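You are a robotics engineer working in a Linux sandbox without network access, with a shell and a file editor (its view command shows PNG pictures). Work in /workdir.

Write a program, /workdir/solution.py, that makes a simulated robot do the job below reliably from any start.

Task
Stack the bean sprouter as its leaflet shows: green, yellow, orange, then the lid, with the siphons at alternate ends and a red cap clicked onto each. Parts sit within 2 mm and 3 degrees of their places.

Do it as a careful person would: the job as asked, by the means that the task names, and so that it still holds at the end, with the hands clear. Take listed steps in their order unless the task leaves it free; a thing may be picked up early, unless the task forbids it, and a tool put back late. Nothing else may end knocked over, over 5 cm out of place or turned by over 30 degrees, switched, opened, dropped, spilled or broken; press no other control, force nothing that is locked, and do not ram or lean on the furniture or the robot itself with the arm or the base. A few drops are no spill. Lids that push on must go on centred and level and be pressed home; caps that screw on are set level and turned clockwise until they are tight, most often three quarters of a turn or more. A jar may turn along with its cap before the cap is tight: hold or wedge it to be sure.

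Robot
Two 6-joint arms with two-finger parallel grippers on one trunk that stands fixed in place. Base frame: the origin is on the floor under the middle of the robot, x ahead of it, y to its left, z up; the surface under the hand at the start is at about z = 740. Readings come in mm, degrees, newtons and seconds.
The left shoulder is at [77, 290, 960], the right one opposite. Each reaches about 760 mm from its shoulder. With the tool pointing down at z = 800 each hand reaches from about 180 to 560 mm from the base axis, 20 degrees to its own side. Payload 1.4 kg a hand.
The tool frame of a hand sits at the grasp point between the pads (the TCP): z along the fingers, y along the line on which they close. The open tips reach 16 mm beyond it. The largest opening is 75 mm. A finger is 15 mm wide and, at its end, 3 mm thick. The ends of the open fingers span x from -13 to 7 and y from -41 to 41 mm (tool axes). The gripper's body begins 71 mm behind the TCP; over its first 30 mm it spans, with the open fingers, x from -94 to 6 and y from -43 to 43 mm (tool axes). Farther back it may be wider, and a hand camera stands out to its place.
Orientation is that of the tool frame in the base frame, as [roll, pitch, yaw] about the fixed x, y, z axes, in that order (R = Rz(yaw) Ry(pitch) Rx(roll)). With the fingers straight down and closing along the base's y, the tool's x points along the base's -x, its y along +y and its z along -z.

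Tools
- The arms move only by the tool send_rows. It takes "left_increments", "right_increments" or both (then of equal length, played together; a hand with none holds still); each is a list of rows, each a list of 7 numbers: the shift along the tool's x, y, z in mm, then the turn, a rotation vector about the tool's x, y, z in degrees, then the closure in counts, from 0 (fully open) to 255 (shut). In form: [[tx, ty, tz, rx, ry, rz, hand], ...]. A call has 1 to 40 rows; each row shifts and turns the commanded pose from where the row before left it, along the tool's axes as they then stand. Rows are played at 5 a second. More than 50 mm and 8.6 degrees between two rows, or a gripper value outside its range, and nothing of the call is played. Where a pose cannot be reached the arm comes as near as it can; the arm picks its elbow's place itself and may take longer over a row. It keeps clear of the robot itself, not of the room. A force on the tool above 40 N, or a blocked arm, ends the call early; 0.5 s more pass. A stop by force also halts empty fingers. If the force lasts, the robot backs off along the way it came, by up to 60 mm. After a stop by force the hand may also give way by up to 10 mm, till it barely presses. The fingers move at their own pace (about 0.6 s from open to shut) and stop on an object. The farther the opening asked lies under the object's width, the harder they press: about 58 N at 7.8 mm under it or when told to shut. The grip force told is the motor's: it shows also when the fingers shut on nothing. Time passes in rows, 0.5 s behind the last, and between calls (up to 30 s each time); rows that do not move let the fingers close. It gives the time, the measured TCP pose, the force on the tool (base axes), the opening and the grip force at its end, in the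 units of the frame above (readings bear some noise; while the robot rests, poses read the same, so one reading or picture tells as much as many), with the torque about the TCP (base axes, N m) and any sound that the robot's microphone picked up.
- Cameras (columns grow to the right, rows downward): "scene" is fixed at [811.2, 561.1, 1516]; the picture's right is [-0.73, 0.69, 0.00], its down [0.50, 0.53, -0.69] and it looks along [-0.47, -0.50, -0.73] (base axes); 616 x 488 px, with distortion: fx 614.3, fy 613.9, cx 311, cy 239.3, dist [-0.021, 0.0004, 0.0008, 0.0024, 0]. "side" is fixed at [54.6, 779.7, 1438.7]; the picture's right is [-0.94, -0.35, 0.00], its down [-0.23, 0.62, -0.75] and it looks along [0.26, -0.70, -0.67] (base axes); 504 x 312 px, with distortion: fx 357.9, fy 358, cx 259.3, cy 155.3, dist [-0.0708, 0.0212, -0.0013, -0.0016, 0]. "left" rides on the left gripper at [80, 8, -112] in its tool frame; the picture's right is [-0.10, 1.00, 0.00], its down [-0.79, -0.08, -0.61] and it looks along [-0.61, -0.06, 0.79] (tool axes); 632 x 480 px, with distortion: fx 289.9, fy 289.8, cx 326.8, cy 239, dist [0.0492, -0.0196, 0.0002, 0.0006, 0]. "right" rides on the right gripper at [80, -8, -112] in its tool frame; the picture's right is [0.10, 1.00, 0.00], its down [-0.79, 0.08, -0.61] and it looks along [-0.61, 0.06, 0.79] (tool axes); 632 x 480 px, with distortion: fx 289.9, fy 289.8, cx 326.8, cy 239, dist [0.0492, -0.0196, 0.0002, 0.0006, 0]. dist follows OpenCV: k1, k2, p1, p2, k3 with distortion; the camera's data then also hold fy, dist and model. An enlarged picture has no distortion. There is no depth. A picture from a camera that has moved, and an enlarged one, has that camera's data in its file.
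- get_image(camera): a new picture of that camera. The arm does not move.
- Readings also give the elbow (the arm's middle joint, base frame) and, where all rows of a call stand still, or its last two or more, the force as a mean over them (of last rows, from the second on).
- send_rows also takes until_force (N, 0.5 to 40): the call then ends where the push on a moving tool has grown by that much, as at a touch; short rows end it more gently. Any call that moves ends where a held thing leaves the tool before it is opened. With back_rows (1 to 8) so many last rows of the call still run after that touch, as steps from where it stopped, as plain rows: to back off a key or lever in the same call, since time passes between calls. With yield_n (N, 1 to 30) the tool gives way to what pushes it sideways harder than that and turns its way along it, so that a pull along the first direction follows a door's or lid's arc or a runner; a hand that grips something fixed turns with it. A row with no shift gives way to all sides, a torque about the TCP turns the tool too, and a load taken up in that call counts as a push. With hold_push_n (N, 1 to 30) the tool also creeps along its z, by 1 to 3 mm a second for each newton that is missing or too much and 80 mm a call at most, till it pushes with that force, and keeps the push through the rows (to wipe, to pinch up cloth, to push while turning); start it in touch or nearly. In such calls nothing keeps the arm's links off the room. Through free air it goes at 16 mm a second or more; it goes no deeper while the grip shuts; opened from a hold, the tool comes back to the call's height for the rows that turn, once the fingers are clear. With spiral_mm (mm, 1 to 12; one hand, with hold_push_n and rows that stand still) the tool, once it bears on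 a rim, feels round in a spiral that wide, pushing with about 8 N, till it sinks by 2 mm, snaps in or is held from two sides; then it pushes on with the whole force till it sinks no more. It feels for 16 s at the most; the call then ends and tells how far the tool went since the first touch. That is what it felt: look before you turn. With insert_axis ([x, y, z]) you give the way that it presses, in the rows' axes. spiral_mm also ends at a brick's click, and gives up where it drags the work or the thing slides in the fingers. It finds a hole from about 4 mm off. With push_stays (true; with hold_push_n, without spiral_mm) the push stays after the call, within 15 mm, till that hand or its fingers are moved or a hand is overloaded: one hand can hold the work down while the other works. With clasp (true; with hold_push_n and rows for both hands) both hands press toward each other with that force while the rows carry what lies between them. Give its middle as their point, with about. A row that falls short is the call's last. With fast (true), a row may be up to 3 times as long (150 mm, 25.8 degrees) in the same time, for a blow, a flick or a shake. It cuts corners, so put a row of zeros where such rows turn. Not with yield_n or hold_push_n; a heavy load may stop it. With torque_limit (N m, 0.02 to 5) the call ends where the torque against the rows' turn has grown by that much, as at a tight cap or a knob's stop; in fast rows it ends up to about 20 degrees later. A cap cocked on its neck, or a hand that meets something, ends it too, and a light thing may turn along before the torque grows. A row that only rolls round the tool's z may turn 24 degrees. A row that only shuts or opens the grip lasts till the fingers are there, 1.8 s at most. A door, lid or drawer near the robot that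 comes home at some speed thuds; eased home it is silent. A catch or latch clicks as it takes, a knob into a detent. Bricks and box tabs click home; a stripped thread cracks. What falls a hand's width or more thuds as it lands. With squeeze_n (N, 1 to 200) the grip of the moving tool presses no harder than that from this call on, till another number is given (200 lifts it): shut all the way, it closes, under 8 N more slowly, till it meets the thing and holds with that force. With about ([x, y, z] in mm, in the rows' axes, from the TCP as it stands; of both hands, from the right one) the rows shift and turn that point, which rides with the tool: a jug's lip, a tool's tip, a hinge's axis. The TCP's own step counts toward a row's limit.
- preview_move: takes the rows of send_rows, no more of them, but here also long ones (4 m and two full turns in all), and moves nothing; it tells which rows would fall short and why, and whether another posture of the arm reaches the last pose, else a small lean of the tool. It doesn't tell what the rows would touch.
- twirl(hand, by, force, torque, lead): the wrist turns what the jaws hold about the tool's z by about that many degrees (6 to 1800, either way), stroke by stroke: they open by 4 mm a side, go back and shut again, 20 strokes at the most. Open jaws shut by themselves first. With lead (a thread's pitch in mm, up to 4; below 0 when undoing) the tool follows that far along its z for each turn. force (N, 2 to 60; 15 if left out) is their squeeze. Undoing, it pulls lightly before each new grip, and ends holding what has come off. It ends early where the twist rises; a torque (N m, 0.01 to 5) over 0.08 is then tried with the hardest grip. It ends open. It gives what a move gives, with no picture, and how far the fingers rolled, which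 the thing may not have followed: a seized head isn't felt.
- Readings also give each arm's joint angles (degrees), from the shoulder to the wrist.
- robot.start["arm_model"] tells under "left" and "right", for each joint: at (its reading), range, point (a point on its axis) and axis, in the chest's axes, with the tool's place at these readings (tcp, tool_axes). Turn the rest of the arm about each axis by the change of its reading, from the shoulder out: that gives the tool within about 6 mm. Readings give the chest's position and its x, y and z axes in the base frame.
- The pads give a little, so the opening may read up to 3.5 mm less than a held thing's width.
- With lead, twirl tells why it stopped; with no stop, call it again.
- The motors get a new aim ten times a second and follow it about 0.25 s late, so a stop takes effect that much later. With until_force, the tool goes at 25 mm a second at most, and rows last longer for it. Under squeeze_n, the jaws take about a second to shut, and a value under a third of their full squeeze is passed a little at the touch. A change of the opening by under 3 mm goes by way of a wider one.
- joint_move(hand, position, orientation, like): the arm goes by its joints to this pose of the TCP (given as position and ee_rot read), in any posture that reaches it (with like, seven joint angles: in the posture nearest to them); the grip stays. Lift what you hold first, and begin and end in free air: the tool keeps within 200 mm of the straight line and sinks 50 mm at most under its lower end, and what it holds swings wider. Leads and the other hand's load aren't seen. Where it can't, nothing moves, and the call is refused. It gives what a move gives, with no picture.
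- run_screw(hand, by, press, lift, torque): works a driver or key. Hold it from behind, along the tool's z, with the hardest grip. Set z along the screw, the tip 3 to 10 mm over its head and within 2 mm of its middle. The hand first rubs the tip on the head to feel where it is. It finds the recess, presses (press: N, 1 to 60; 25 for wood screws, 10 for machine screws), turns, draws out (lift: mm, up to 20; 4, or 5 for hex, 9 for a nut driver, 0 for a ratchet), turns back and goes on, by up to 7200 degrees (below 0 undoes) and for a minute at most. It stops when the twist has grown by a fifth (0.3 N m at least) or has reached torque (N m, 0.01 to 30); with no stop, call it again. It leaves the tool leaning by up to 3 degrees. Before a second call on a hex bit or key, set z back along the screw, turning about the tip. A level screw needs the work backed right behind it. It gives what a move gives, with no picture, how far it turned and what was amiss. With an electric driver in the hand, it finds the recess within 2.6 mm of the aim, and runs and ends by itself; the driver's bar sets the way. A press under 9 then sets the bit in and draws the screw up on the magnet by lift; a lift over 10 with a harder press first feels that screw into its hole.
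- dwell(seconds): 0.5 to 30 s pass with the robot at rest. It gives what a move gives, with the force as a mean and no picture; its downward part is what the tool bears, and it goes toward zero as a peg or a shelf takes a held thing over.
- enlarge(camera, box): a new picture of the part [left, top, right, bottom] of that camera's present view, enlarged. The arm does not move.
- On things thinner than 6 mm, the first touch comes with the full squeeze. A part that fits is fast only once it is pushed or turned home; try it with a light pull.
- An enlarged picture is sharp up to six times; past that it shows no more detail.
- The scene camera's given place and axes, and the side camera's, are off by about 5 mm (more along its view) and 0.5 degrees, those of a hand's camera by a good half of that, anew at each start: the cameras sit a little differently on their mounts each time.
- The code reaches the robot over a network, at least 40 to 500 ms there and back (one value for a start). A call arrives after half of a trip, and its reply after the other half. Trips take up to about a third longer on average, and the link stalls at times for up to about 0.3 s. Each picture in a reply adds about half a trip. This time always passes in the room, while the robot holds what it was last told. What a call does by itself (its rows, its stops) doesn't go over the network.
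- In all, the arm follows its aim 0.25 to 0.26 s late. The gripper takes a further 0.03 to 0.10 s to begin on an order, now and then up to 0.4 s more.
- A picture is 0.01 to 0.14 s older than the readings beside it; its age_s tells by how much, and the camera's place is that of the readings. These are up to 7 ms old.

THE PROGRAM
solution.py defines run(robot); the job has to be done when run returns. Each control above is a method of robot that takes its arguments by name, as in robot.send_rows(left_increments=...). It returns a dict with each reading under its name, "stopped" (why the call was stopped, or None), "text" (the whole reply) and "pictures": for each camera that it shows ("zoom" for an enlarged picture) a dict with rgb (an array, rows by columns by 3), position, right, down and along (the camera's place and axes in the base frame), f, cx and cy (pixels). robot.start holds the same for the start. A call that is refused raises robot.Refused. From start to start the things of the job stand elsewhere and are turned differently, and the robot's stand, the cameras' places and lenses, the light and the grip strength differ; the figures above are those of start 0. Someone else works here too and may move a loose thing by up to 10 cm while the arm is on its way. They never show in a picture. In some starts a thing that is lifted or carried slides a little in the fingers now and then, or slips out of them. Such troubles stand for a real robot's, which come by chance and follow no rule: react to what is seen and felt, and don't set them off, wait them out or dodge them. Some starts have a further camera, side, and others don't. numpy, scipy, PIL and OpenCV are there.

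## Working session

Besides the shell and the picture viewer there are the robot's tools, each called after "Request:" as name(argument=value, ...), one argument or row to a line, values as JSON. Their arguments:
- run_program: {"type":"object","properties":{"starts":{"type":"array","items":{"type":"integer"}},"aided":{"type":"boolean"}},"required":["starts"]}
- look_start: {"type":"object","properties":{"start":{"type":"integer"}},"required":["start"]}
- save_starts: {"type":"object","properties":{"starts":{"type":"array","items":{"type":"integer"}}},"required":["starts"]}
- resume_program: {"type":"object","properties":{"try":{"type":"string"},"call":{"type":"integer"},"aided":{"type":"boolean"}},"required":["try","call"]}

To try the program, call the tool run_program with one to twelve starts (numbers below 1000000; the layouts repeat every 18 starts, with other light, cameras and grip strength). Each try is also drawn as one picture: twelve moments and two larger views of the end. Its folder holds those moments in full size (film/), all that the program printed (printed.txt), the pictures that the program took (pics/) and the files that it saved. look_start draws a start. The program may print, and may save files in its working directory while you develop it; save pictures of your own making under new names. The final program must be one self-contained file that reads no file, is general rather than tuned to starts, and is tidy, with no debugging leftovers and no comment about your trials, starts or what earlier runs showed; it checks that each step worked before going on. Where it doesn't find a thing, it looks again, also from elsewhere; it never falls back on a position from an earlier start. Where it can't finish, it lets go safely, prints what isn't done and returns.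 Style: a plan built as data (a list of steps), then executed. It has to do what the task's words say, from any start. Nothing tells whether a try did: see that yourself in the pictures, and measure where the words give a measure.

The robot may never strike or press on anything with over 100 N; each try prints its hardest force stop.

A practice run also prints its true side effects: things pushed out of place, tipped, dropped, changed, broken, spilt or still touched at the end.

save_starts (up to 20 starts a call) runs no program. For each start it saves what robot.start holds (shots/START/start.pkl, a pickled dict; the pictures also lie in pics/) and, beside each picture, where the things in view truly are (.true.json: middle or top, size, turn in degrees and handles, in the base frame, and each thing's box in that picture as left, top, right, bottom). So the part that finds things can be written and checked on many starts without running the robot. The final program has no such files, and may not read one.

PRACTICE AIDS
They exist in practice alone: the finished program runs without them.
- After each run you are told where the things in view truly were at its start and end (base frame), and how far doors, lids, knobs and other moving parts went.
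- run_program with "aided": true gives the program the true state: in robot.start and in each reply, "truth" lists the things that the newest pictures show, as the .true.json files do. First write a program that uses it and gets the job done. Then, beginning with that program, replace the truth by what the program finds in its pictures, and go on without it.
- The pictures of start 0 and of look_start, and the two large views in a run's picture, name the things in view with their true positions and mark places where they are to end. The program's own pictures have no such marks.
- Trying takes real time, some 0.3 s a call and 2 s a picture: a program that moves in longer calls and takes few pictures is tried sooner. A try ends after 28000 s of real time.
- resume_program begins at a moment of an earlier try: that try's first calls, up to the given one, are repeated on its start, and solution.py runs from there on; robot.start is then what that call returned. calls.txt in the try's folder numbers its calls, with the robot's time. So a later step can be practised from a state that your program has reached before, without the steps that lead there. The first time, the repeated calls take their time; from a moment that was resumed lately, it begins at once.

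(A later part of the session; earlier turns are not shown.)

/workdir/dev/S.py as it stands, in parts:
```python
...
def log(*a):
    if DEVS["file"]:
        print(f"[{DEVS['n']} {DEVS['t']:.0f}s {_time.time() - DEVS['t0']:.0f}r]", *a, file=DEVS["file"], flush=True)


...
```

```bash
cd /workdir/dev; cat src/10_geometry.py src/20_vision.py
```

```text
# ---------------------------------------------------------------- geometry

def pose(R=np.eye(3), p=(0, 0, 0)):
    T = np.eye(4)
    T[:3, :3], T[:3, 3] = R, p
    return T


def shift(x=0.0, y=0.0, z=0.0):
    return pose(p=(x, y, z))


def rotation(vector):
    return cv2.Rodrigues(np.radians(np.asarray(vector, float)))[0]


def rotvec(T):
    return Rotation.from_matrix(T[:3, :3]).as_rotvec(degrees=True)


def turn(x=0.0, y=0.0, z=0.0):
    return pose(rotation((x, y, z)))


def inv(T):
    return pose(T[:3, :3].T, -T[:3, :3].T @ T[:3, 3])


def apply(T, points):
    return np.asarray(points, float) @ T[:3, :3].T + T[:3, 3]


def from_vector(v):
    return pose(rotation(v[3:]), v[:3])


def to_vector(T):
    return np.concatenate([T[:3, 3], rotvec(T)])


def level(x, y, z, yaw):
    return pose(rotation((0, 0, yaw)), (x, y, z))


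def yaw_of(T):
    return math.degrees(math.atan2(T[1, 0], T[0, 0]))


def tilt_of(T):
    return math.degrees(math.acos(np.clip(T[2, 2], -1, 1)))


def wrap(angle, period=360.0):
    return (angle + period / 2) % period - period / 2


def unit(v):
    return v / (norm(v, axis=-1, keepdims=True) + 1e-12)


def adjoint(T):
    """Carries a small motion (mm, degrees) from the frame T to its parent."""
    A = np.zeros((6, 6))
    A[:3, :3] = A[3:, 3:] = T[:3, :3]
    A[:3, 3:] = np.radians(np.cross(T[:3, 3], T[:3, :3].T).T)
    return A


def spread(*sigmas):
    return np.diag(np.square(np.array(sigmas, float)))


def between(A, B, s):
    return pose(A[:3, :3] @ rotation(s * rotvec(inv(A) @ B)), (1 - s) * A[:3, 3] + s * B[:3, 3])


def hand_pose(position, yaw=0.0, lean=0.0):
    """Fingers down; the camera faces along yaw and the tips lean that way."""
    return level(*position, yaw) @ turn(y=180 - lean)


def raised(tool, height):
    """A tool pose drawn upward within the plane of its pads."""
    return shift(*height * unit((0, 0, 1) - tool[2, 1] * tool[:3, 1])) @ tool


def ramp(value, low, high):
    return np.clip((value - low) / (high - low), 0, 1)


def straight(A, B, step):
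    """Poses after A up to B, at most step mm and a few degrees apart."""
    count = math.ceil(max(norm(B[:3, 3] - A[:3, 3]) / step, norm(rotvec(inv(A) @ B)) / 5) - 1e-3)
    return [between(A, B, (i + 1) / count) for i in range(count)]


# ------------------------------------------------------------------ vision

Fit = namedtuple("Fit", "pose information support seen surprise")
RING = np.array([turn(z=angle)[:3, 0] for angle in range(0, 360, 30)])


class View:
    """A picture with its lens, the camera's pose and a mask of what is hidden."""

    def __init__(self, picture, camera=None):
        self.camera = camera
        self.rgb = picture["rgb"].astype(np.float32)
        self.size = np.array(self.rgb.shape[1::-1])
        self.focal = np.array([picture["f"], picture.get("fy", picture["f"])])
        self.centre = np.array([picture["cx"], picture["cy"]]) - 0.5
        self.dist = np.array(picture.get("dist", np.zeros(5)), float)
        u, _, vt = np.linalg.svd(np.array([picture[k] for k in ("right", "down", "along")]).T)
        self.pose = pose(u @ vt, picture["position"])
        self.hidden = np.zeros(self.rgb.shape[:2], np.uint8)
        self.tones = {}

    def pixels(self, local):
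        xy = np.clip(local[..., :2] / np.maximum(local[..., 2:], 1.0), -20, 20)
        x, y = xy[..., 0], xy[..., 1]
        k1, k2, p1, p2, k3 = self.dist
        r = np.minimum(x * x + y * y, 2.2)
        gain = 1 + r * (k1 + r * (k2 + r * k3))
        bent = np.stack([x * gain + 2 * p1 * x * y + p2 * (r + 2 * x * x),
                         y * gain + 2 * p2 * x * y + p1 * (r + 2 * y * y)], -1)
        return bent * self.focal + self.centre

    def project(self, points):
        return self.pixels(apply(inv(self.pose), points))

    def ray(self, pixel):
        flat = ((np.asarray(pixel, float) - self.centre) / self.focal).reshape(1, 1, 2)
        return self.pose[:3, :3] @ unit(np.append(cv2.undistortPoints(flat, np.eye(3), self.dist), 1))

    def on_plane(self, pixel, z):
        ray = self.ray(pixel)
        return self.pose[:3, 3] + ray * (z - self.pose[2, 3]) / min(ray[2], -0.02)

    def scale(self, point):
        """Pixels to the millimetre at a point."""
        return self.focal[0] / max(apply(inv(self.pose), point)[2], 40.0)

    def sample(self, image, pixels, outside=0.0):
        flat = pixels.reshape(-1, pixels.shape[-2], 2).astype(np.float32)
        values = cv2.remap(image, flat, None, cv2.INTER_LINEAR, borderValue=outside)
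        return values.reshape(pixels.shape[:-1] + image.shape[2:])

    def shows(self, pixels):
        return self.sample(self.hidden, pixels, 255) == 0

    def hide(self, points, margin=2.0):
        """Masks the convex hull of the points."""
        hull = cv2.convexHull(np.round(self.project(points)).astype(np.int32))
        cv2.fillConvexPoly(self.hidden, hull, 255)
        width = 2 * margin * self.scale(np.mean(points, 0))
        cv2.polylines(self.hidden, [hull], True, 255, int(np.clip(width, 1, 200)))

    def tone(self, kind):
        """A picture that is higher by about 1 on a part's colour than on the table."""
        if kind not in self.tones:
            red, green, blue = np.log(cv2.GaussianBlur(self.rgb, (0, 0), 0.6) + 6).transpose(2, 0, 1)
            a, b = red - green, green - blue
            if kind == "green":
                tone = ramp(-a, -0.05, 0.3) * ramp(b, -0.05, 0.12)
            elif kind == "yellow":
                tone = ramp(b - a, 0.08, 0.5) * ramp(a, -0.15, 0.0) * ramp(a, 0.6, 0.4)
            elif kind == "orange":
                tone = ramp(a + 0.4 * b, 0.35, 0.95) * ramp(a, 0.25, 0.42) * ramp(a - b, 0.55, 0.3)
            elif kind == "red":
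                tone = ramp(a - b, 0.12, 0.55) * ramp(a, 0.2, 0.45)
            elif kind == "cap":
                tone = a
            elif kind == "siphon":
                tone = 3 * blue - 1.5 * np.maximum(red, green)
            elif kind == "fingers":
                tone = ramp(np.maximum(red, green), 5.0, 4.0) * ramp(np.hypot(a, b), 0.6, 0.15)
            else:
                tone = ramp(blue, 3.7, 5.3) * ramp(np.hypot(a, b), 0.45, 0.1)
            self.tones[kind] = tone.astype(np.float32)
        return self.tones[kind]


def corners(kind, grow=0.0):
    half = (np.full(2, CAP_RADIUS) if kind == "cap" else HALF) + grow
    return np.array(list(itertools.product((-half[0], half[0]), (-half[1], half[1]), (0, TOP[kind]))))


def box_edges(eye, kind, seated=False, covered=False):
    """Edge samples seen from the eye: points, tangents, outward ways, whether on the outline, weights."""
    top, bottom = TOP[kind], DISH_FOOT if kind == "dish" else FOOT
    glow, lift = LID_GLOW if kind == "lid" else (0.0, 0.0)
    up = np.array([0.0, 0.0, 1.0])
    edges = []

    def add(middle, tangent, half, outward, outline, weight=1.0):
        points = middle + lift * up + np.linspace(-half, half, 30)[:, None] * tangent
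        edges.append([points] + [np.repeat([v], len(points), 0) for v in (tangent, outward, outline, weight)])

    normals = np.array([[1.0, 0, 0], [0, 1, 0], [-1, 0, 0], [0, -1, 0]])
    slopes = (normals @ eye - np.tile(HALF, 2)) / max(eye[2] - top, 1.0)
    facing = slopes > 0.015
    for i, n in enumerate(normals):
        along, out, half = normals[(i + 1) % 4], HALF[i % 2] + glow, HALF[(i + 1) % 2] + glow
        if facing[i] and not seated and slopes[i] * bottom > FOOT_INSET + 1:
            add(n * (out - FOOT_INSET) + 2.5 * ROUNDING * up, along, half - 6, n - up, True, 0.4)
        elif facing[i]:
            add(n * out + (bottom + 2.5 * ROUNDING) * up, along, half - 6, n - up, True, 0.5)
        if kind != "lid" and facing[i] != facing[(i + 1) % 4]:
            add(n * out + along * half + up * (top + bottom) / 2, up, (top - bottom) / 2 - 3, n + along, True)
        if covered and facing.any():
            continue
        if not facing[i]:
            add(n * out + up * top, along, half - 3, n + up, True)
        elif kind != "lid" or slopes[i] > 1.2:
            add(n * out + up * top - ROUNDING * (n + up), along, half - 3, n, False, 0.7)
        if kind != "lid":
            add(n * (out - WALL + ROUNDING) + up * top, along, half - 7, -n, False, 0.7)
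    return [np.concatenate(column) for column in zip(*edges)]


def round_edges(eye, profile, centre=(0, 0, 0)):
    """Samples of the outline of a cylinder with a bevelled top, in the form of box_edges."""
    up, eye = np.array([0.0, 0.0, 1.0]), eye - centre
    ahead = math.atan2(eye[1], eye[0])
    angles = ahead + np.radians(np.arange(3, 360, 6))
    radial = np.stack([np.cos(angles), np.sin(angles), 0 * angles], 1)
    faces = [0 * radial - up, radial, radial + 0.8 * up, 0 * radial + up]
    edges = []
    for (radius, height), lower, upper in zip(profile, faces, faces[1:]):
        points = radius * radial + height * up
        on = np.sum((eye - points) * lower, 1) * np.sum((eye - points) * upper, 1) < 0
        edges.append([points[on], np.cross(up, radial)[on], (lower + upper)[on]])
    (radius, low), (_, high), _ = profile
    for side in (-1, 1) if norm(eye[:2]) > 0.15 * norm(eye) else ():
        angle = ahead + side * math.acos(min(radius / norm(eye[:2]), 1))
        out = np.tile([math.cos(angle), math.sin(angle), 0], (20, 1))
        edges.append([radius * out + np.linspace(low + 1, high - 1, 20)[:, None] * up, 0 * out + up, out])
    points, tangents, outward = (np.concatenate(column) for column in zip(*edges))
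    return points + centre, tangents, outward, np.ones(len(points), bool), np.ones(len(points))


def cap_rests():
    """The ways in which a cap may rest on a point: upright, on its head, on its side."""
    lying = [level(0, 0, CAP_RADIUS, yaw) @ turn(y=90) @ shift(z=-TOP["cap"] / 2) for yaw in range(0, 360, 45)]
    return [pose(), shift(z=TOP["cap"]) @ turn(y=180)] + lying


def box_rests():
    """Ways in which a fallen tray or lid may be propped up on other things."""
    tilts = [(0, 0, 0), *(14 * RING[::3]), *(27 * RING)]
    return [shift(z=20) @ turn(*tilt) @ shift(z=-20) for tilt in tilts]


def finger_edges(eye):
    """Samples of the open fingers' outline as the hand's own camera sees it, in the form of box_edges."""
    edges = []
    for side in (-1, 1):
        outline = (np.array(FINGER_OUTLINE) + (0, OPEN / 2, 0)) * (1, side, 1)
        for a, b in zip(outline, outline[1:]):
            points = a + np.linspace(0.15, 0.85, 12)[:, None] * (b - a)
            edges.append([points, 0 * points + unit(b - a), side * unit(np.cross(b - a, points - eye))])
    points, tangents, outward = (np.concatenate(column) for column in zip(*edges))
    return points, tangents, outward, np.ones(len(points), bool), np.ones(len(points))


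def edge_scores(view, kind, pixels, normals, outline, glossy, steps, sharp):
    """For each sample and step along its normal: how much of an edge there is (1 is clear), and if it is in view.

    Sharp edges count on the outline and inside it; else only the fall of the part's colour does.
    A glossy face may glare, so that at its edge the colour rises instead.
    """
    pad = 4
    steps = np.pad(steps, pad, "reflect", reflect_type="odd")
    lines = pixels[:, None] + steps[None, :, None] * normals[:, None]
    strips = [lines + side * normals[:, None, ::-1] * (1, -1) for side in (-1.5, 0, 1.5)]
    tone = np.mean([view.sample(view.tone(kind), strip) for strip in strips], 0)
    free = ndimage.minimum_filter1d(view.shows(lines), 2 * pad + 1, axis=1)[:, pad:-pad]
    fall = ndimage.correlate1d(tone, np.r_[np.ones(pad), 0, -np.ones(pad)] / pad, axis=1)[:, pad:-pad]
    fall[glossy] = np.abs(fall[glossy])
    if not sharp:
        return 4 * fall * outline[:, None], free
    colour = np.mean([view.sample(view.rgb, strip) for strip in strips], 0)
    brightness = ndimage.uniform_filter1d(colour.mean(2, keepdims=True), 19, 1)[:, pad:-pad] + 20
    slope = (colour[:, pad - 1:-pad - 1] - colour[:, pad + 1:-pad + 1]) / brightness
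    return np.where(outline[:, None], 8 * norm(slope, axis=2) * ramp(fall, 0.0, 0.12), 14 * slope.mean(2)), free


def nearest_edges(scores, free, steps):
    """For each sample: how far along its normal the picture's edge lies, and how clear it is."""
    best = np.argmax(scores * free * (1 - 0.4 * (steps / steps[-1]) ** 2), 1)
    rows, inner = np.arange(len(best)), np.clip(best, 1, len(steps) - 2)
    before, peak, after = (scores[rows, inner + k] for k in (-1, 0, 1))
    fraction = np.clip(0.5 * (before - after) / np.minimum(before - 2 * peak + after, -1e-6), -1, 1)
    clarity = ramp(peak, 0.25, 1) * (best == inner) * free[rows, inner - 1] * free[rows, inner + 1]
    return steps[inner] + fraction * (steps[1] - steps[0]), clarity


def likeliest_step(scores, weights, steps, J, prior, drift):
    """Searches at random, ever more finely, for the change of pose that lays most samples on edges."""
    random, rows = np.random.default_rng(0), np.arange(len(J))
    peaks = np.tanh(np.maximum(scores, 0) / 1.5) * (scores == ndimage.maximum_filter1d(scores, 5, 1))
    best = np.zeros((1, 6))
    for blur in np.geomspace(steps[-1] / 2.5, 1, 10):
        distances = np.arange(-int(3 * blur), int(3 * blur) + 1)
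        field = np.max([np.roll(peaks, k, 1) * (1 - abs(k) / (3 * blur + 1)) for k in distances], 0)
        field -= 0.7 * field.mean(1, keepdims=True)
        field[:, [0, -1]] = 0
        scatter = np.linalg.inv(4 * J.T @ (weights[:, None] * J) / (weights.sum() + 1) / blur ** 2 + prior)
        jumps = random.multivariate_normal(np.zeros(6), scatter, 600, method="cholesky")
        tries = np.vstack([best, random.choice(best, 600) + jumps])
        cells = np.clip(2 * (tries @ J.T - steps[0]) + 0.5, 0, len(steps) - 1).astype(int)
        merit = field[rows, cells] @ weights - 0.5 * np.sum((tries + drift) @ prior * (tries + drift), 1)
        best = tries[np.argsort(-merit)[:20]]
    return best[0]


def fit_pose(view, kind, guess, doubt, start, reach, blocks=(), balls=np.zeros((0, 4)), state=()):
    """Fits the edges within reach mm of start, for a part expected at guess with the covariance doubt."""
    edges = {"cap": lambda eye: round_edges(eye, CAP_PROFILE),
             "siphon": lambda eye: round_edges(eye, SIPHON_PROFILE, SIPHON * (1, 1, 0)),
             "fingers": finger_edges}.get(kind, lambda eye: box_edges(eye, kind, *state))
    small = kind in ("cap", "siphon")
    prior = np.linalg.inv(doubt + 1e-6 * np.eye(6))
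    scale = view.scale(apply(start, (0, 0, TOP.get(kind, 0))))
    widest = float(np.clip(reach * scale, 6, 90))
    stages = [("rough", width) for width in (widest, widest / 1.5, widest / 2.2) if width > 18]
    stages += [("search", min(widest, 18)), ("search", 6), ("fine", 2.5), ("fine", 2.5)]
    T = start
    for stage, width in stages:
        local = inv(view.pose) @ T
        points, tangents, outward, outline, weights = edges(inv(local)[:3, 3])
        pixels = view.pixels(apply(local, points))
        flow = np.stack([view.pixels(apply(local, points + 0.1 * e)) - pixels for e in np.eye(3)], -1) * 10
        normals = unit(np.einsum("nij,nj->ni", flow, tangents))[:, ::-1] * (1, -1)
        normals *= np.sign(np.einsum("ni,nij,nj->n", normals, flow, outward))[:, None]
        push = np.einsum("ni,nij->nj", normals, flow)
        J = np.hstack([push, np.radians(np.cross(points, push))])
        steps = np.linspace(-width, width, 41) if stage == "rough" else np.arange(-int(2 * width), 2 * width + 0.1) / 2
        glossy = (kind == "cap") & (points[:, 2] == TOP["cap"])
        scores, free = edge_scores(view, kind, pixels, normals, outline, glossy, steps, stage != "rough")
        seen = free[:, len(steps) // 2] & in_sight(view.pose[:3, 3], apply(T, points), blocks, balls)
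        if seen.mean() < 0.08:
            return Fit(T, np.zeros((6, 6)), 0.0, 0.0, 0.0)
        drift, step, counted = to_vector(inv(guess) @ T), np.zeros(6), np.where(outline, 1.0, 0.5)
        if stage == "search":
            step = likeliest_step((scores * free)[seen], counted[seen], steps, J[seen], prior, drift)
        else:
            offset, clarity = nearest_edges(scores, free, steps)
            noise = max(math.hypot(1.2, scale * (0.15 if small else 0.8)), width / 2.5)
            for tolerance in (0.8, 0.5, 0.3, 0.25, 0.2):
                w = weights * clarity * seen / (1 + ((offset - J @ step) / (tolerance * width)) ** 2) / noise ** 2
                information = J.T @ (w[:, None] * J)
                step = np.linalg.solve(information + prior, J.T @ (w * offset) - prior @ drift)
        T = T @ from_vector(step)
    hit = (np.abs(offset - J @ step) < max(0.8, (0.35 if small else 0.55) * scale ** 0.75)) & (clarity > 0.2)
    view.debug = (pixels, normals, offset, hit, seen, points, outline, offset - J @ step, push)  # DEV
    support = (counted * hit)[seen].sum() / max(counted[seen].sum(), 1.0)
    return Fit(T, information, support, seen.mean(), math.sqrt(drift @ prior @ drift))


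def plan_view(view, image, z, yaw=0.0):
    """The picture laid on the plane at height z, on a grid turned by yaw, and the grid's points."""
    steps = np.arange(-640, 641, CELL)
    grid = np.stack(np.meshgrid(steps, steps, indexing="ij") + (np.zeros((len(steps),) * 2),), -1)
    points = apply(level(450, 50, z, yaw), grid)
    pixels = view.project(points)
    return view.sample(image, pixels), view.shows(pixels), points


def turned(image, yaw):
    middle = (image.shape[0] - 1) / 2
    return cv2.warpAffine(image.astype(np.float32), cv2.getRotationMatrix2D((middle, middle), -yaw, 1), image.shape)


def box_candidates(view, kind, z, count=4):
    """The level poses at height z whose outlines best match the part's colour."""
    planes = [plan_view(view, view.tone(kind), z + h) for h in (TOP[kind], FOOT)]
    points = planes[0][2]
    middle = points.mean((0, 1))
    steps = points[:, 0, 0] - middle[0]
    cells = np.round(HALF / CELL).astype(int)
    yaws = np.arange(0, 180, 5.0)
    scores = []
    for yaw in yaws:
        eye = apply(turn(z=-yaw), view.pose[:3, 3] - middle)
        top, bottom = (turned(np.where(seen, tone, np.nan), yaw) for tone, seen, _ in planes)
        score = 0
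        for axis, sign in itertools.product((0, 1), (-1, 1)):
            facing = np.expand_dims(sign * (eye[axis] - steps) > 0, 1 - axis)
            tone = np.where(facing, bottom, top)
            fall = np.nan_to_num(ramp(np.roll(tone, sign, axis) - np.roll(tone, -sign, axis), 0.04, 0.25), nan=0.25)
            fall = ndimage.uniform_filter1d(ndimage.maximum_filter1d(fall, 3, axis) + fall, 2 * cells[1 - axis], 1 - axis)
            score = score + np.roll(fall, -sign * cells[axis], axis) / 8
        filled = cv2.blur(np.nan_to_num(ramp(top, 0.05, 0.3), nan=0.3), tuple(2 * cells[::-1]))
        scores.append(turned(score * ramp(filled, 0.3, 0.85), -yaw))
    best = np.max(scores, 0) * (points[..., 0] > 130) * (points[..., 0] < 800)
    peaks = np.argwhere((best == ndimage.maximum_filter(best, 17)) & (best > 0.3))
    peaks = sorted(map(tuple, peaks), key=lambda cell: -best[cell])[:count]
    return [level(*points[cell][:2], z, yaws[np.argmax([s[cell] for s in scores])]) for cell in peaks]


def red_spots(view):
    """The middle pixel and the area of each red patch."""
    mask = ndimage.binary_closing(view.tone("red") > 0.55) & (view.hidden == 0)
    _, _, stats, middles = cv2.connectedComponentsWithStats(mask.astype(np.uint8))
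    return [(middle, area) for middle, area in zip(middles[1:], stats[1:, cv2.CC_STAT_AREA]) if area >= 12]


def siphon_contrast(view, T):
    """How much whiter the picture is where the tray at T has its siphon than all round it."""
    middles = SIPHON + np.vstack([[0, 0, 0], 1.5 * RING])[:, None]
    white = np.log(view.rgb.min(2) + 20)
    inner, outer = (view.sample(white, view.project(apply(T, middles + r * RING))) for r in (1.5, 8.5))
    return float((inner.mean(1) - np.percentile(outer, 80, axis=1)).max())


def hole_contrast(view, T):
    """How much darker the picture is where the cap at T has its hole than all round it."""
    red = np.log(view.rgb[..., 0] + 10)
    inner, outer = (view.sample(red, view.project(apply(T, r * RING))) for r in (2.3, 6.1))
    return float(np.percentile(outer, 30) - inner.mean())


def leaflet_foot(view):
    """The middle of the leaflet's lower edge, with x away from the robot, and how well it matches."""
    red, green, _ = np.log(cv2.GaussianBlur(view.rgb, (0, 0), 0.6) + 6).transpose(2, 0, 1)
    half = round(LEAFLET_WIDTH / 2 / CELL)
    best = (None, 0.0)
    for yaw in np.arange(-15, 15.1, 1.5):
        colour, seen, points = plan_view(view, np.dstack([red - green, green]), TABLE, yaw)
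        warmth = np.where(seen & (colour[..., 1] > 3.6), colour[..., 0], np.nan)
        step = ramp(np.roll(warmth, 2, 0) - np.roll(warmth, -1, 0), 0.04, 0.13)
        edge = np.nan_to_num(step * ramp(np.roll(warmth, 4, 0), 0.1, 0.17), nan=0.35)
        along = ndimage.uniform_filter1d(edge, 2 * half, 1)
        beside = ndimage.uniform_filter1d(edge, 10, 1)
        score = along - 0.08 * (np.roll(beside, half + 6, 1) + np.roll(beside, -half - 6, 1))
        score *= (points[..., 0] > 450) & (points[..., 0] < 950) & (np.abs(points[..., 1] - 80) < 300)
        cell = np.unravel_index(np.argmax(score), score.shape)
        if score[cell] > best[1]:
            best = (level(*points[cell], yaw), float(score[cell]))
    return best


def finger_hulls(gap):
    """Convex pieces of the hand as its own camera sees it: both fingertips first."""
    sections = [[(x, y, z) for x, y in ((front, 0), (front, thick), (back, 0))]
                for z, front, back, thick in ((16, 3, -7, 3), (-10, 6, -28, 6.5), (-44, 6, -66, 22), (-66, 6, -90, 29))]
    fingers = [(np.array(a + b) + (0, gap / 2, 0)) * (1, side, 1)
               for a, b in zip(sections, sections[1:]) for side in (-1, 1)]
    return fingers + [np.array(list(itertools.product((6, -40), (-70, 70), (-62, -100))))]
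```

```bash
cd /workdir/dev; sed -n 1,95p src/40_belief.py; cat src/50_eyes.py
```

```text
# ------------------------------------------------------ what is believed where

class Belief:
    """A Kalman filter over named poses and joint vectors, each with six freedoms."""

    def __init__(self):
        self.mean, self.span, self.covariance = {}, {}, np.zeros((0, 0))

    def set(self, name, value, covariance):
        if name not in self.span:
            self.span[name] = slice(len(self.covariance), len(self.covariance) + 6)
            self.covariance = np.pad(self.covariance, (0, 6))
        self.replace(name, value, np.zeros((6, len(self.covariance))))
        self.loosen(name, covariance)

    def loosen(self, name, covariance):
        self.covariance[self.span[name], self.span[name]] += covariance

    def replace(self, name, value, J):
        """Gives an entry a new value that depends on the old state with the slope J."""
        span = self.span[name]
        self.mean[name] = value
        self.covariance[span] = J @ self.covariance
        self.covariance[:, span] = self.covariance @ J.T

    def fade(self, name, kept, sigmas):
        """Keeps a share of a vector and draws the rest anew."""
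        J = np.zeros((6, len(self.covariance)))
        J[:, self.span[name]] = np.diag(kept)
        self.replace(name, kept * self.mean[name], J)
        self.loosen(name, spread(*sigmas) * (1 - kept ** 2))

    def stepped(self, name, step):
        value = self.mean[name]
        return value @ from_vector(step) if value.ndim == 2 else value + step

    def slope(self, function, names, mean):
        back = inv(function(mean))
        J = np.zeros((6, len(self.covariance)))
        for name, i in itertools.product(names, range(6)):
            step = 0.01 * np.eye(6)[i]
            value = mean[name] @ from_vector(step) if mean[name].ndim == 2 else mean[name] + step
            J[:, self.span[name].start + i] = 100 * to_vector(back @ function({**mean, name: value}))
        return J

    def doubt(self, function, names):
        J = self.slope(function, names, self.mean)
        return J @ self.covariance @ J.T

    def effect(self, function, slack):
        """The doubt that loosening some entries would add to a pose."""
        J = self.slope(function, slack, self.mean)
        return sum(J[:, self.span[name]] @ covariance @ J[:, self.span[name]].T for name, covariance in slack.items())

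    def update(self, function, names, fitted, information, noise):
        """Takes in a pose that was fitted with this belief's doubt, plus the noise, as its prior."""
        mean, step = self.mean, np.zeros(len(self.covariance))
        for _ in range(3):
            J = self.slope(function, names, mean)
            before = J @ self.covariance @ J.T + noise
            gain = np.linalg.solve(before, J @ self.covariance).T
            step = gain @ (to_vector(inv(function(mean)) @ fitted) + J @ step)
            mean = {name: self.stepped(name, step[span]) for name, span in self.span.items()}
            if np.abs(step).max() < 0.5:
                break
        after = np.linalg.inv(np.linalg.inv(before) + information)
        covariance = self.covariance - gain @ (before - after) @ gain.T
        self.mean, self.covariance = mean, (covariance + covariance.T) / 2


def seats(kind, base):
    """The poses that a part may have on its base."""
    if kind == "cap":
        return [level(*SIPHON[:2], CAP_SEAT, yaw) for yaw in range(0, 360, 15)]
    yaws = (180,) if kind in TRAYS and base in TRAYS else (0, 180)
    return [level(0, 0, TOP[base] - FOOT, yaw) for yaw in yaws]


class World:
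    """The arms, the cameras and the parts.  The arms' true angles are learnt from the pictures."""

    PLAY = (0.15, 0.08, 0.1, 0.25, 0.25, 0.25)
    GIVE = (0.4, 0.3, 0.4, 1.0, 1.0, 0.7)

    def __init__(self, start):
        self.arms = {hand: Arm(start, hand) for hand in HANDS}
        self.belief = Belief()
        self.parent = {}
        self.known = set()
        self.covered = set()
        self.carried = set()
        self.base_of = {}
        self.leaflet = None
        self.clicked = False

# ------------------------------------------------------------------ looking

Sight = namedtuple("Sight", "view name piece", defaults=[None])
STANDING = spread(40, 40, 0.2, 0.15, 0.15, 15)
FALLEN = spread(20, 20, 15, 8, 8, 10)


def verdict(fit):
    """Whether a fit shows the part about where it is believed to be; None if too little is in view."""
    if fit.seen > 0.14 and fit.support > 0.6 and fit.surprise < 5:
        return True
    return False if fit.seen > 0.5 else None


def agreement(fits):
    return sum((fit.support - 0.02 * min(fit.surprise, 10)) * min(fit.seen, 0.5) for fit in fits)


class Eyes:
    """Takes pictures and brings the world up to date with them."""

    def __init__(self, robot, world):
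        self.robot, self.world = robot, world
        self.surveyed = False
        self.leaflet_score = 0.73
        self.lenses = {camera: View(picture) for camera, picture in robot.start["pictures"].items()}
        self.fixed = tuple(camera for camera in self.lenses if camera not in HANDS)

    def take(self, camera, points=None):
        """A new view, enlarged about the points if they are given; None if they are out of the picture."""
        lens = self.lenses[camera]
        lens.pose = self.world.frame(camera + " camera")
        low, high = np.zeros(2), lens.size
        if points is not None:
            pixels = lens.project(points)
            low, high = np.maximum(pixels.min(0), 0), np.minimum(pixels.max(0), lens.size)
            if (high - low < 4).any():
                return None
        share = max(((high - low + 8) / lens.size).max(), 1 / 6)
        if share > 0.7:
            reply = self.robot.get_image(camera=camera)
        else:
            size = share * lens.size
            corner = np.clip((low + high - size) / 2, 0, lens.size - size)
            reply = self.robot.enlarge(camera=camera, box=[int(value) for value in (*corner, *(corner + size))])
        self.world.listen(reply)
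        view = View(reply["pictures"].get("zoom") or reply["pictures"][camera], camera)
        view.pose = lens.pose
        if camera in HANDS:
            for hull in finger_hulls(self.world.arms[camera].gap):
                view.hide(apply(self.world.frame(camera), hull), 1.0)
        return view

    def all_cameras(self, hand):
        return (hand, other(hand)) + self.fixed

    def around(self, name, T=None):
        T = self.world.frame(name) if T is None else T
        return apply(T, corners(kind_of(name), 10))

    def find_fingers(self, hand):
        """Learns how the hand's camera sits from where it sees the open fingers."""
        view = self.take(hand)
        view.hidden[:] = 0
        T = self.world.frame(hand)
        fit = fit_pose(view, "fingers", T, self.doubt(view, hand), T, 8)
        if fit.support > 0.7:
            self.accept(view, hand, fit)

    def noise(self, view, name):
        """What even a good fit is off by; a picture tells least about the distance."""
        depth = 0.005 * apply(inv(self.world.frame(name)), view.pose[:3, 3])
        return spread(0.12, 0.12, 0.2, 0.15, 0.15, 0.08) + np.pad(np.outer(depth, depth), (0, 3))

    def doubt(self, view, name):
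        return self.world.belief.doubt(*self.world.relation(view.camera + " camera", name)) + self.noise(view, name)

    def arms_before(self, view):
        """Balls that amply cover the arms which may be in a camera's way."""
        return np.vstack([self.world.balls(hand) for hand in HANDS if hand != view.camera]) * (1, 1, 1, 1.2)

    def match(self, view, name, start=None, reach=None, slack=0.0, piece=None):
        """Fits a part, or a piece of it, leaving out what the other parts and the arms hide."""
        world = self.world
        view.pose, guess = world.frame(view.camera + " camera"), world.frame(name)
        doubt = self.doubt(view, name) + slack
        reach = reach or min(1.5 + 2.5 * math.sqrt(np.trace(doubt[:3, :3])), 22)
        blocks = world.blocks([] if piece else [name], not piece and name not in CAPS)[world.leaflet is None:]
        return fit_pose(view, piece or kind_of(name), guess, doubt, guess if start is None else start, reach,
                        blocks, self.arms_before(view), (name in world.base_of, name in world.covered))

    def accept(self, view, name, fit):
        relation = self.world.relation(view.camera + " camera", name)
        self.world.belief.update(*relation, inv(view.pose) @ fit.pose, fit.information, self.noise(view, name))
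        view.pose = self.world.frame(view.camera + " camera")

    def review(self, sights):
        """Fits each sight in turn and takes in the good fits."""
        fits = []
        for view, name, piece in sights:
            fits.append(self.match(view, name, piece=piece))
            if verdict(fits[-1]):
                self.accept(view, name, fits[-1])
        return fits

    def explain(self, view, name, fit):
        """Tries whether a fit is poor because an arm has given way or the part has shifted; if so, takes that in."""
        world, chosen = self.world, {}
        function, names = world.relation(view.camera + " camera", name)
        arms = {source: spread(*world.GIVE) for source in names if source.endswith("offsets")}
        shifted = {name: world.nudge(name)}
        held_cap = name in CAPS and name in world.parent
        if fit.seen < 0.2 or (arms and held_cap):
            return False
        for slack in [arms] * bool(arms) + [{**arms, **shifted}]:
            if fit.support < 0.85 or fit.surprise > 4:
                freer = self.match(view, name, slack=world.belief.effect(function, slack))
                needed = max((fit.support + 0.1) * (fit.surprise < 4), 0.8 if held_cap else 0.68)
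                if verdict(freer) and freer.seen > 0.3 and freer.support > needed:
                    fit, chosen = freer, slack
        for source, covariance in chosen.items():
            world.belief.loosen(source, covariance)
            log("    loosened", source, view.camera, name)  # DEV
        if chosen:
            self.accept(view, name, fit)
        return bool(chosen)

    def reconsider(self, sights, fits):
        """Where several cameras contradict each other, tries a fresh start that begins with the fixed ones."""
        world, before = self.world, copy.deepcopy(self.world.belief)
        names = {sight.name for sight in sights}
        if len({sight.view.camera for sight in sights}) < 2 or names & world.covered:
            return fits
        for hand in {sight.view.camera for sight in sights}.intersection(HANDS):
            world.belief.loosen(hand + " offsets", spread(*world.GIVE))
        for name in names.difference(CAPS):
            world.belief.loosen(name, world.nudge(name))
        self.review(sorted(sights, key=lambda sight: sight.view.camera in HANDS))
        second = self.review(sights)
        log("    reconsidered", round(agreement(second) - agreement(fits), 2))  # DEV
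        if agreement(second) > agreement(fits) + 0.1:
            return second
        world.belief = before
        return fits

    def track(self, sights):
        """For each part sighted: whether some view shows it where it is believed to be, or None if none can tell."""
        world = self.world
        sights = [sight for sight in sights
                  if sight.view and (sight.name not in CAPS or sight.view.scale(world.frame(sight.name)[:3, 3]) > 1)]
        fits = self.review(sights)
        for i, (view, name, piece) in enumerate(sights):
            before = copy.deepcopy(world.belief)
            if not piece and name not in world.covered and self.explain(view, name, fits[i]):
                second = self.review(sights)
                log("    loosened vote", round(agreement(second) - agreement(fits), 2))  # DEV
                if agreement(second) > agreement(fits):
                    fits = second
                else:
                    world.belief = before
        if {verdict(fit) for sight, fit in zip(sights, fits) if not sight.piece} >= {True, False}:
            fits = self.reconsider(sights, fits)
        verdicts = [(sight.piece or sight.name, verdict(fit)) for sight, fit in zip(sights, fits)]
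        return {name: next((seen for seen in (True, False) if (name, seen) in verdicts), None) for name in PARTS}

    def look(self, cameras, names):
        """Tracks parts in enlarged pictures."""
        caps, boxes = [name for name in names if name in CAPS], [name for name in names if name not in CAPS]
        sights = []
        for camera in cameras:
            if boxes:
                view = self.take(camera, np.vstack([self.around(name) for name in boxes]))
                sights += [Sight(view, name) for name in boxes]
            for cap in caps:
                view = self.take(camera, np.vstack([self.around(cap), self.around(cap) - (0, 0, 12)]))
                sights += [Sight(view, cap)] + [Sight(view, name, "siphon") for name in boxes if cap in self.world.parent]
        return self.track(sights)

    def aimed(self, view):
        """Whether it is known well enough which way the camera looks."""
        doubt = self.world.belief.doubt(*self.world.relation(None, view.camera + " camera"))
        return np.trace(doubt[3:5, 3:5]) < 2.5

    def scan(self, camera):
        """Tracks the known parts in a whole picture and looks for the others; returns the verdicts on the known."""
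        world, view = self.world, self.take(camera)
        for name in world.in_view():
            if name in TRAYS and not self.aimed(view):
                self.recognise(view, name, box_candidates(view, name, world.frame(name)[2, 3]))
        verdicts = self.track([Sight(view, name) for name in world.in_view() if self.aimed(view)])
        for name in PARTS:
            view.pose = world.frame(camera + " camera")
            if name in world.known or not (name in TRAYS or self.aimed(view)):
                continue
            if name in CAPS:
                self.find_cap(view, name)
            elif name != "lid" or "dish" in world.known:  # The dish's rim would pass for the lid.
                height = world.frame(name)[2, 3] if name in world.base_of else TABLE
                self.recognise(view, name, box_candidates(view, name, height))
        if (world.leaflet is None or not self.surveyed) and self.aimed(view):
            foot, score = leaflet_foot(view)
            log("leaflet", camera, round(score, 2), None if foot is None else foot[:2, 3])  # DEV
            if score > self.leaflet_score:
                world.leaflet, self.leaflet_score = foot, score
        return verdicts

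    def vacant(self, name, T):
        """Whether a part could be at T, for all that is known of the others."""
        if min(norm(T[:2, 3] - arm.base[:2]) for arm in self.world.arms.values()) > 680:
            return False
        if self.world.leaflet is not None and apply(inv(self.world.leaflet), T[:3, 3])[0] > 60 * (name not in CAPS):
            return False
        rivals = [rival for rival in self.world.known if rival != name and (rival in CAPS) == (name in CAPS)]
        return all(norm((self.world.frame(rival) - T) @ (0, 0, 10, 1)) > (13 if name in CAPS else 30) for rival in rivals)

    def shows_siphon(self, view, name, T):
        """Whether the siphon of a tray at T would be in plain sight, and the picture has it there."""
        spots, blocks = apply(T, SIPHON + 4 * RING), self.world.blocks([name])[1:] + part_blocks(name, T)
        clear = in_sight(view.pose[:3, 3], spots, blocks, self.arms_before(view)) & view.shows(view.project(spots))
        return clear.all() and siphon_contrast(view, T) > 0.48

    def recognise(self, view, name, guesses, doubt=STANDING):
        """Takes the guess that an enlarged picture bears out, if there is one."""
        world, new = self.world, name not in self.world.known
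        former = world.belief.mean.get(name)
        for guess in guesses:
            if not self.vacant(name, guess):
                continue
            if former is not None and guess[:3, 0] @ former[:3, 0] < 0:
                guess = guess @ turn(z=180)
            if new:
                world.belief.set(name, guess, doubt)
            fit = self.match(view, name, guess, 14)
            if fit.support < 0.4 or fit.seen < 0.45:
                continue
            close = self.take(view.camera, self.around(name, fit.pose))
            fit = self.match(close, name, fit.pose, 5)
            if fit.support < (0.72 if name in TRAYS else 0.77) or fit.seen < 0.45 or fit.surprise > 5:
                continue
            if new and name in TRAYS and name not in world.base_of:
                ends = [end for end in (pose(), turn(z=180)) if self.shows_siphon(close, name, fit.pose @ end)]
                log("siphon", name, len(ends))  # DEV
                if len(ends) != 1:
                    continue
                world.belief.mean[name] = guess @ ends[0]
                fit = self.match(close, name, fit.pose @ ends[0], 2)
            self.accept(close, name, fit)
            world.known.add(name)
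            view.pose = close.pose
            return
        if new and former is not None:
            world.belief.mean[name] = former

    def find_fallen(self, camera, name):
        """Looks for a tray or the lid that lies on other things, not far from where it was last."""
        world, view, former = self.world, self.take(camera), self.world.frame(name)
        for guess in box_candidates(view, name, TABLE + 18):
            if name in world.known or norm((guess - former)[:2, 3]) > 200 or not self.aimed(view):
                continue
            close, fits = self.take(camera, apply(guess, corners(name, 30))), []
            for rest in box_rests():
                world.belief.set(name, guess @ rest, FALLEN)
                fits.append(self.match(close, name))
            world.belief.mean[name] = former
            best = max(fits, key=lambda fit: fit.support * min(fit.seen, 0.6))
            log("fallen", camera, name, sorted(round(float(f.support), 2) for f in fits)[::-1][:6], round(best.seen, 2), round(tilt_of(best.pose)), _truth(name, best.pose))  # DEV
            if best.support > 0.5:
                self.recognise(close, name, [best.pose], FALLEN)

    def surface(self, view, pixel):
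        """The height of what a small thing at this pixel rests on."""
        heights = [TABLE]
        for name in set(self.world.in_view()) - set(CAPS):
            T = self.world.frame(name) @ shift(z=FLOOR[name])
            if (np.abs(apply(inv(T), view.on_plane(pixel, T[2, 3] + CAP_RADIUS))[:2]) < HALF).all():
                heights.append(T[2, 3])
        return max(heights)

    def find_cap(self, view, name):
        """Tries the red spots in turn; once the work has begun, a cap may also lie or stand on its head."""
        world, former = self.world, self.world.belief.mean.get(name)
        near = (300, 100) if former is None else former[:2, 3]
        spots = [(view.on_plane(pixel, self.surface(view, pixel) + 9.5) - (0, 0, 9.5), area)
                 for pixel, area in red_spots(view)]
        for foot, area in sorted(spots, key=lambda spot: norm(spot[0][:2] - near)):
            if not (90 < area / view.scale(foot) ** 2 < 700 and self.vacant(name, shift(*foot))):
                continue
            box = self.around(name, shift(*foot))
            close = self.take(view.camera, box)
            fits = [self.try_cap(close, name, shift(*foot) @ rest) for rest in cap_rests()[:None if self.surveyed else 1]]
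            if not any(fit.support > 0.75 and fit.seen > 0.6 for fit in fits):
                continue
            poses = [fit.pose for fit in fits if fit.support > 0.45]
            if len(poses) > 1:
                views = [close] + [self.take(camera, box) for camera in self.lenses if camera != view.camera]
                poses.sort(key=lambda T: -sum(self.cap_likeness(each, name, T) for each in views if each))
                log("cap rests", [(round(tilt_of(T)), round(math.degrees(math.atan2(T[1, 2], T[0, 2]))), [round(float(self.cap_likeness(each, name, T)), 2) for each in views if each]) for T in poses[:4]], _truth("cap", poses[0]))  # DEV
            self.accept(close, name, self.try_cap(close, name, poses[0]))
            world.known.add(name)
            return
        if former is not None:
            world.belief.mean[name] = former

    def try_cap(self, view, name, guess):
        self.world.belief.set(name, guess, 0.0)
        self.world.loosen(name, 20, 0.2 if guess[2, 3] < TABLE + 0.1 else 0.5, 0.3, 20 * norm(guess[2, :2]))
        return self.match(view, name, guess, 5)

    def cap_likeness(self, view, name, guess):
        """How well a view bears out a cap's pose: by its outline and, where that faces the camera, its hole."""
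        fit = self.try_cap(view, name, guess)
        facing = ramp(-unit(apply(inv(fit.pose), view.pose[:3, 3]))[2], 0.25, 0.5)
        return fit.seen * fit.support * (1 + facing * np.clip(2 * (hole_contrast(view, fit.pose) - 0.25), -0.4, 0.4))
```

```bash
cd /workdir; python3 - <<'EOF'
import glob,re,numpy as np
B={};T={}
for f in sorted(glob.glob('runs/03[346]_*/log.txt')):
    ls=[l for l in open(f) if '] stack ' in l and ' lid ' in l]
    if not ls: continue
    for n,b,t in re.findall(r'(\w+) \[([^\]]*)\] t\[([^\]]*)\]',ls[-1]):
        B.setdefault(n,[]).append([float(x) for x in b.split()]);T.setdefault(n,[]).append([float(x) for x in t.split()])
prev=None
for n in B:
    b,t=np.array(B[n]),np.array(T[n])
    s=lambda x:np.sqrt(max(np.nanmean(x**2)-1/6,0))
    print(n,len(b),'vs dish: true sd/axis %.2f belief sd %.2f max %.1f belief err %.2f'%(s(t),np.sqrt((b**2).mean()),np.linalg.norm(b,axis=1).max(),s(b-t)),'mean err',np.nanmean(b-t,0).round(2), '' if prev is None else 'vs below true sd %.2f'%s(t-prev))
    prev=t
EOF
awk 'length>120 {print FNR": "length}' solution.py | tr '\n' ' '
```

```text
green 34 vs dish: true sd/axis 0.36 belief sd 0.35 max 1.1 belief err 0.34 mean err [-0.16 -0.12] 
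yellow 34 vs dish: true sd/axis 0.45 belief sd 0.46 max 1.1 belief err 0.28 mean err [-0.13 -0.06] vs below true sd 0.41
orange 34 vs dish: true sd/axis 0.66 belief sd 0.53 max 1.3 belief err 0.43 mean err [-0.16 -0.11] vs below true sd 0.43
lid 34 vs dish: true sd/axis 0.61 belief sd 0.52 max 1.3 belief err 0.33 mean err [ 0.01 -0.09] vs below true sd 0.36
466: 122 602: 122 799: 121 822: 125 876: 125 918: 122 1107: 122 1144: 122 1218: 122 1344: 121 1350: 124 1399: 124 1404: 122 1552: 125 1562: 123 
```

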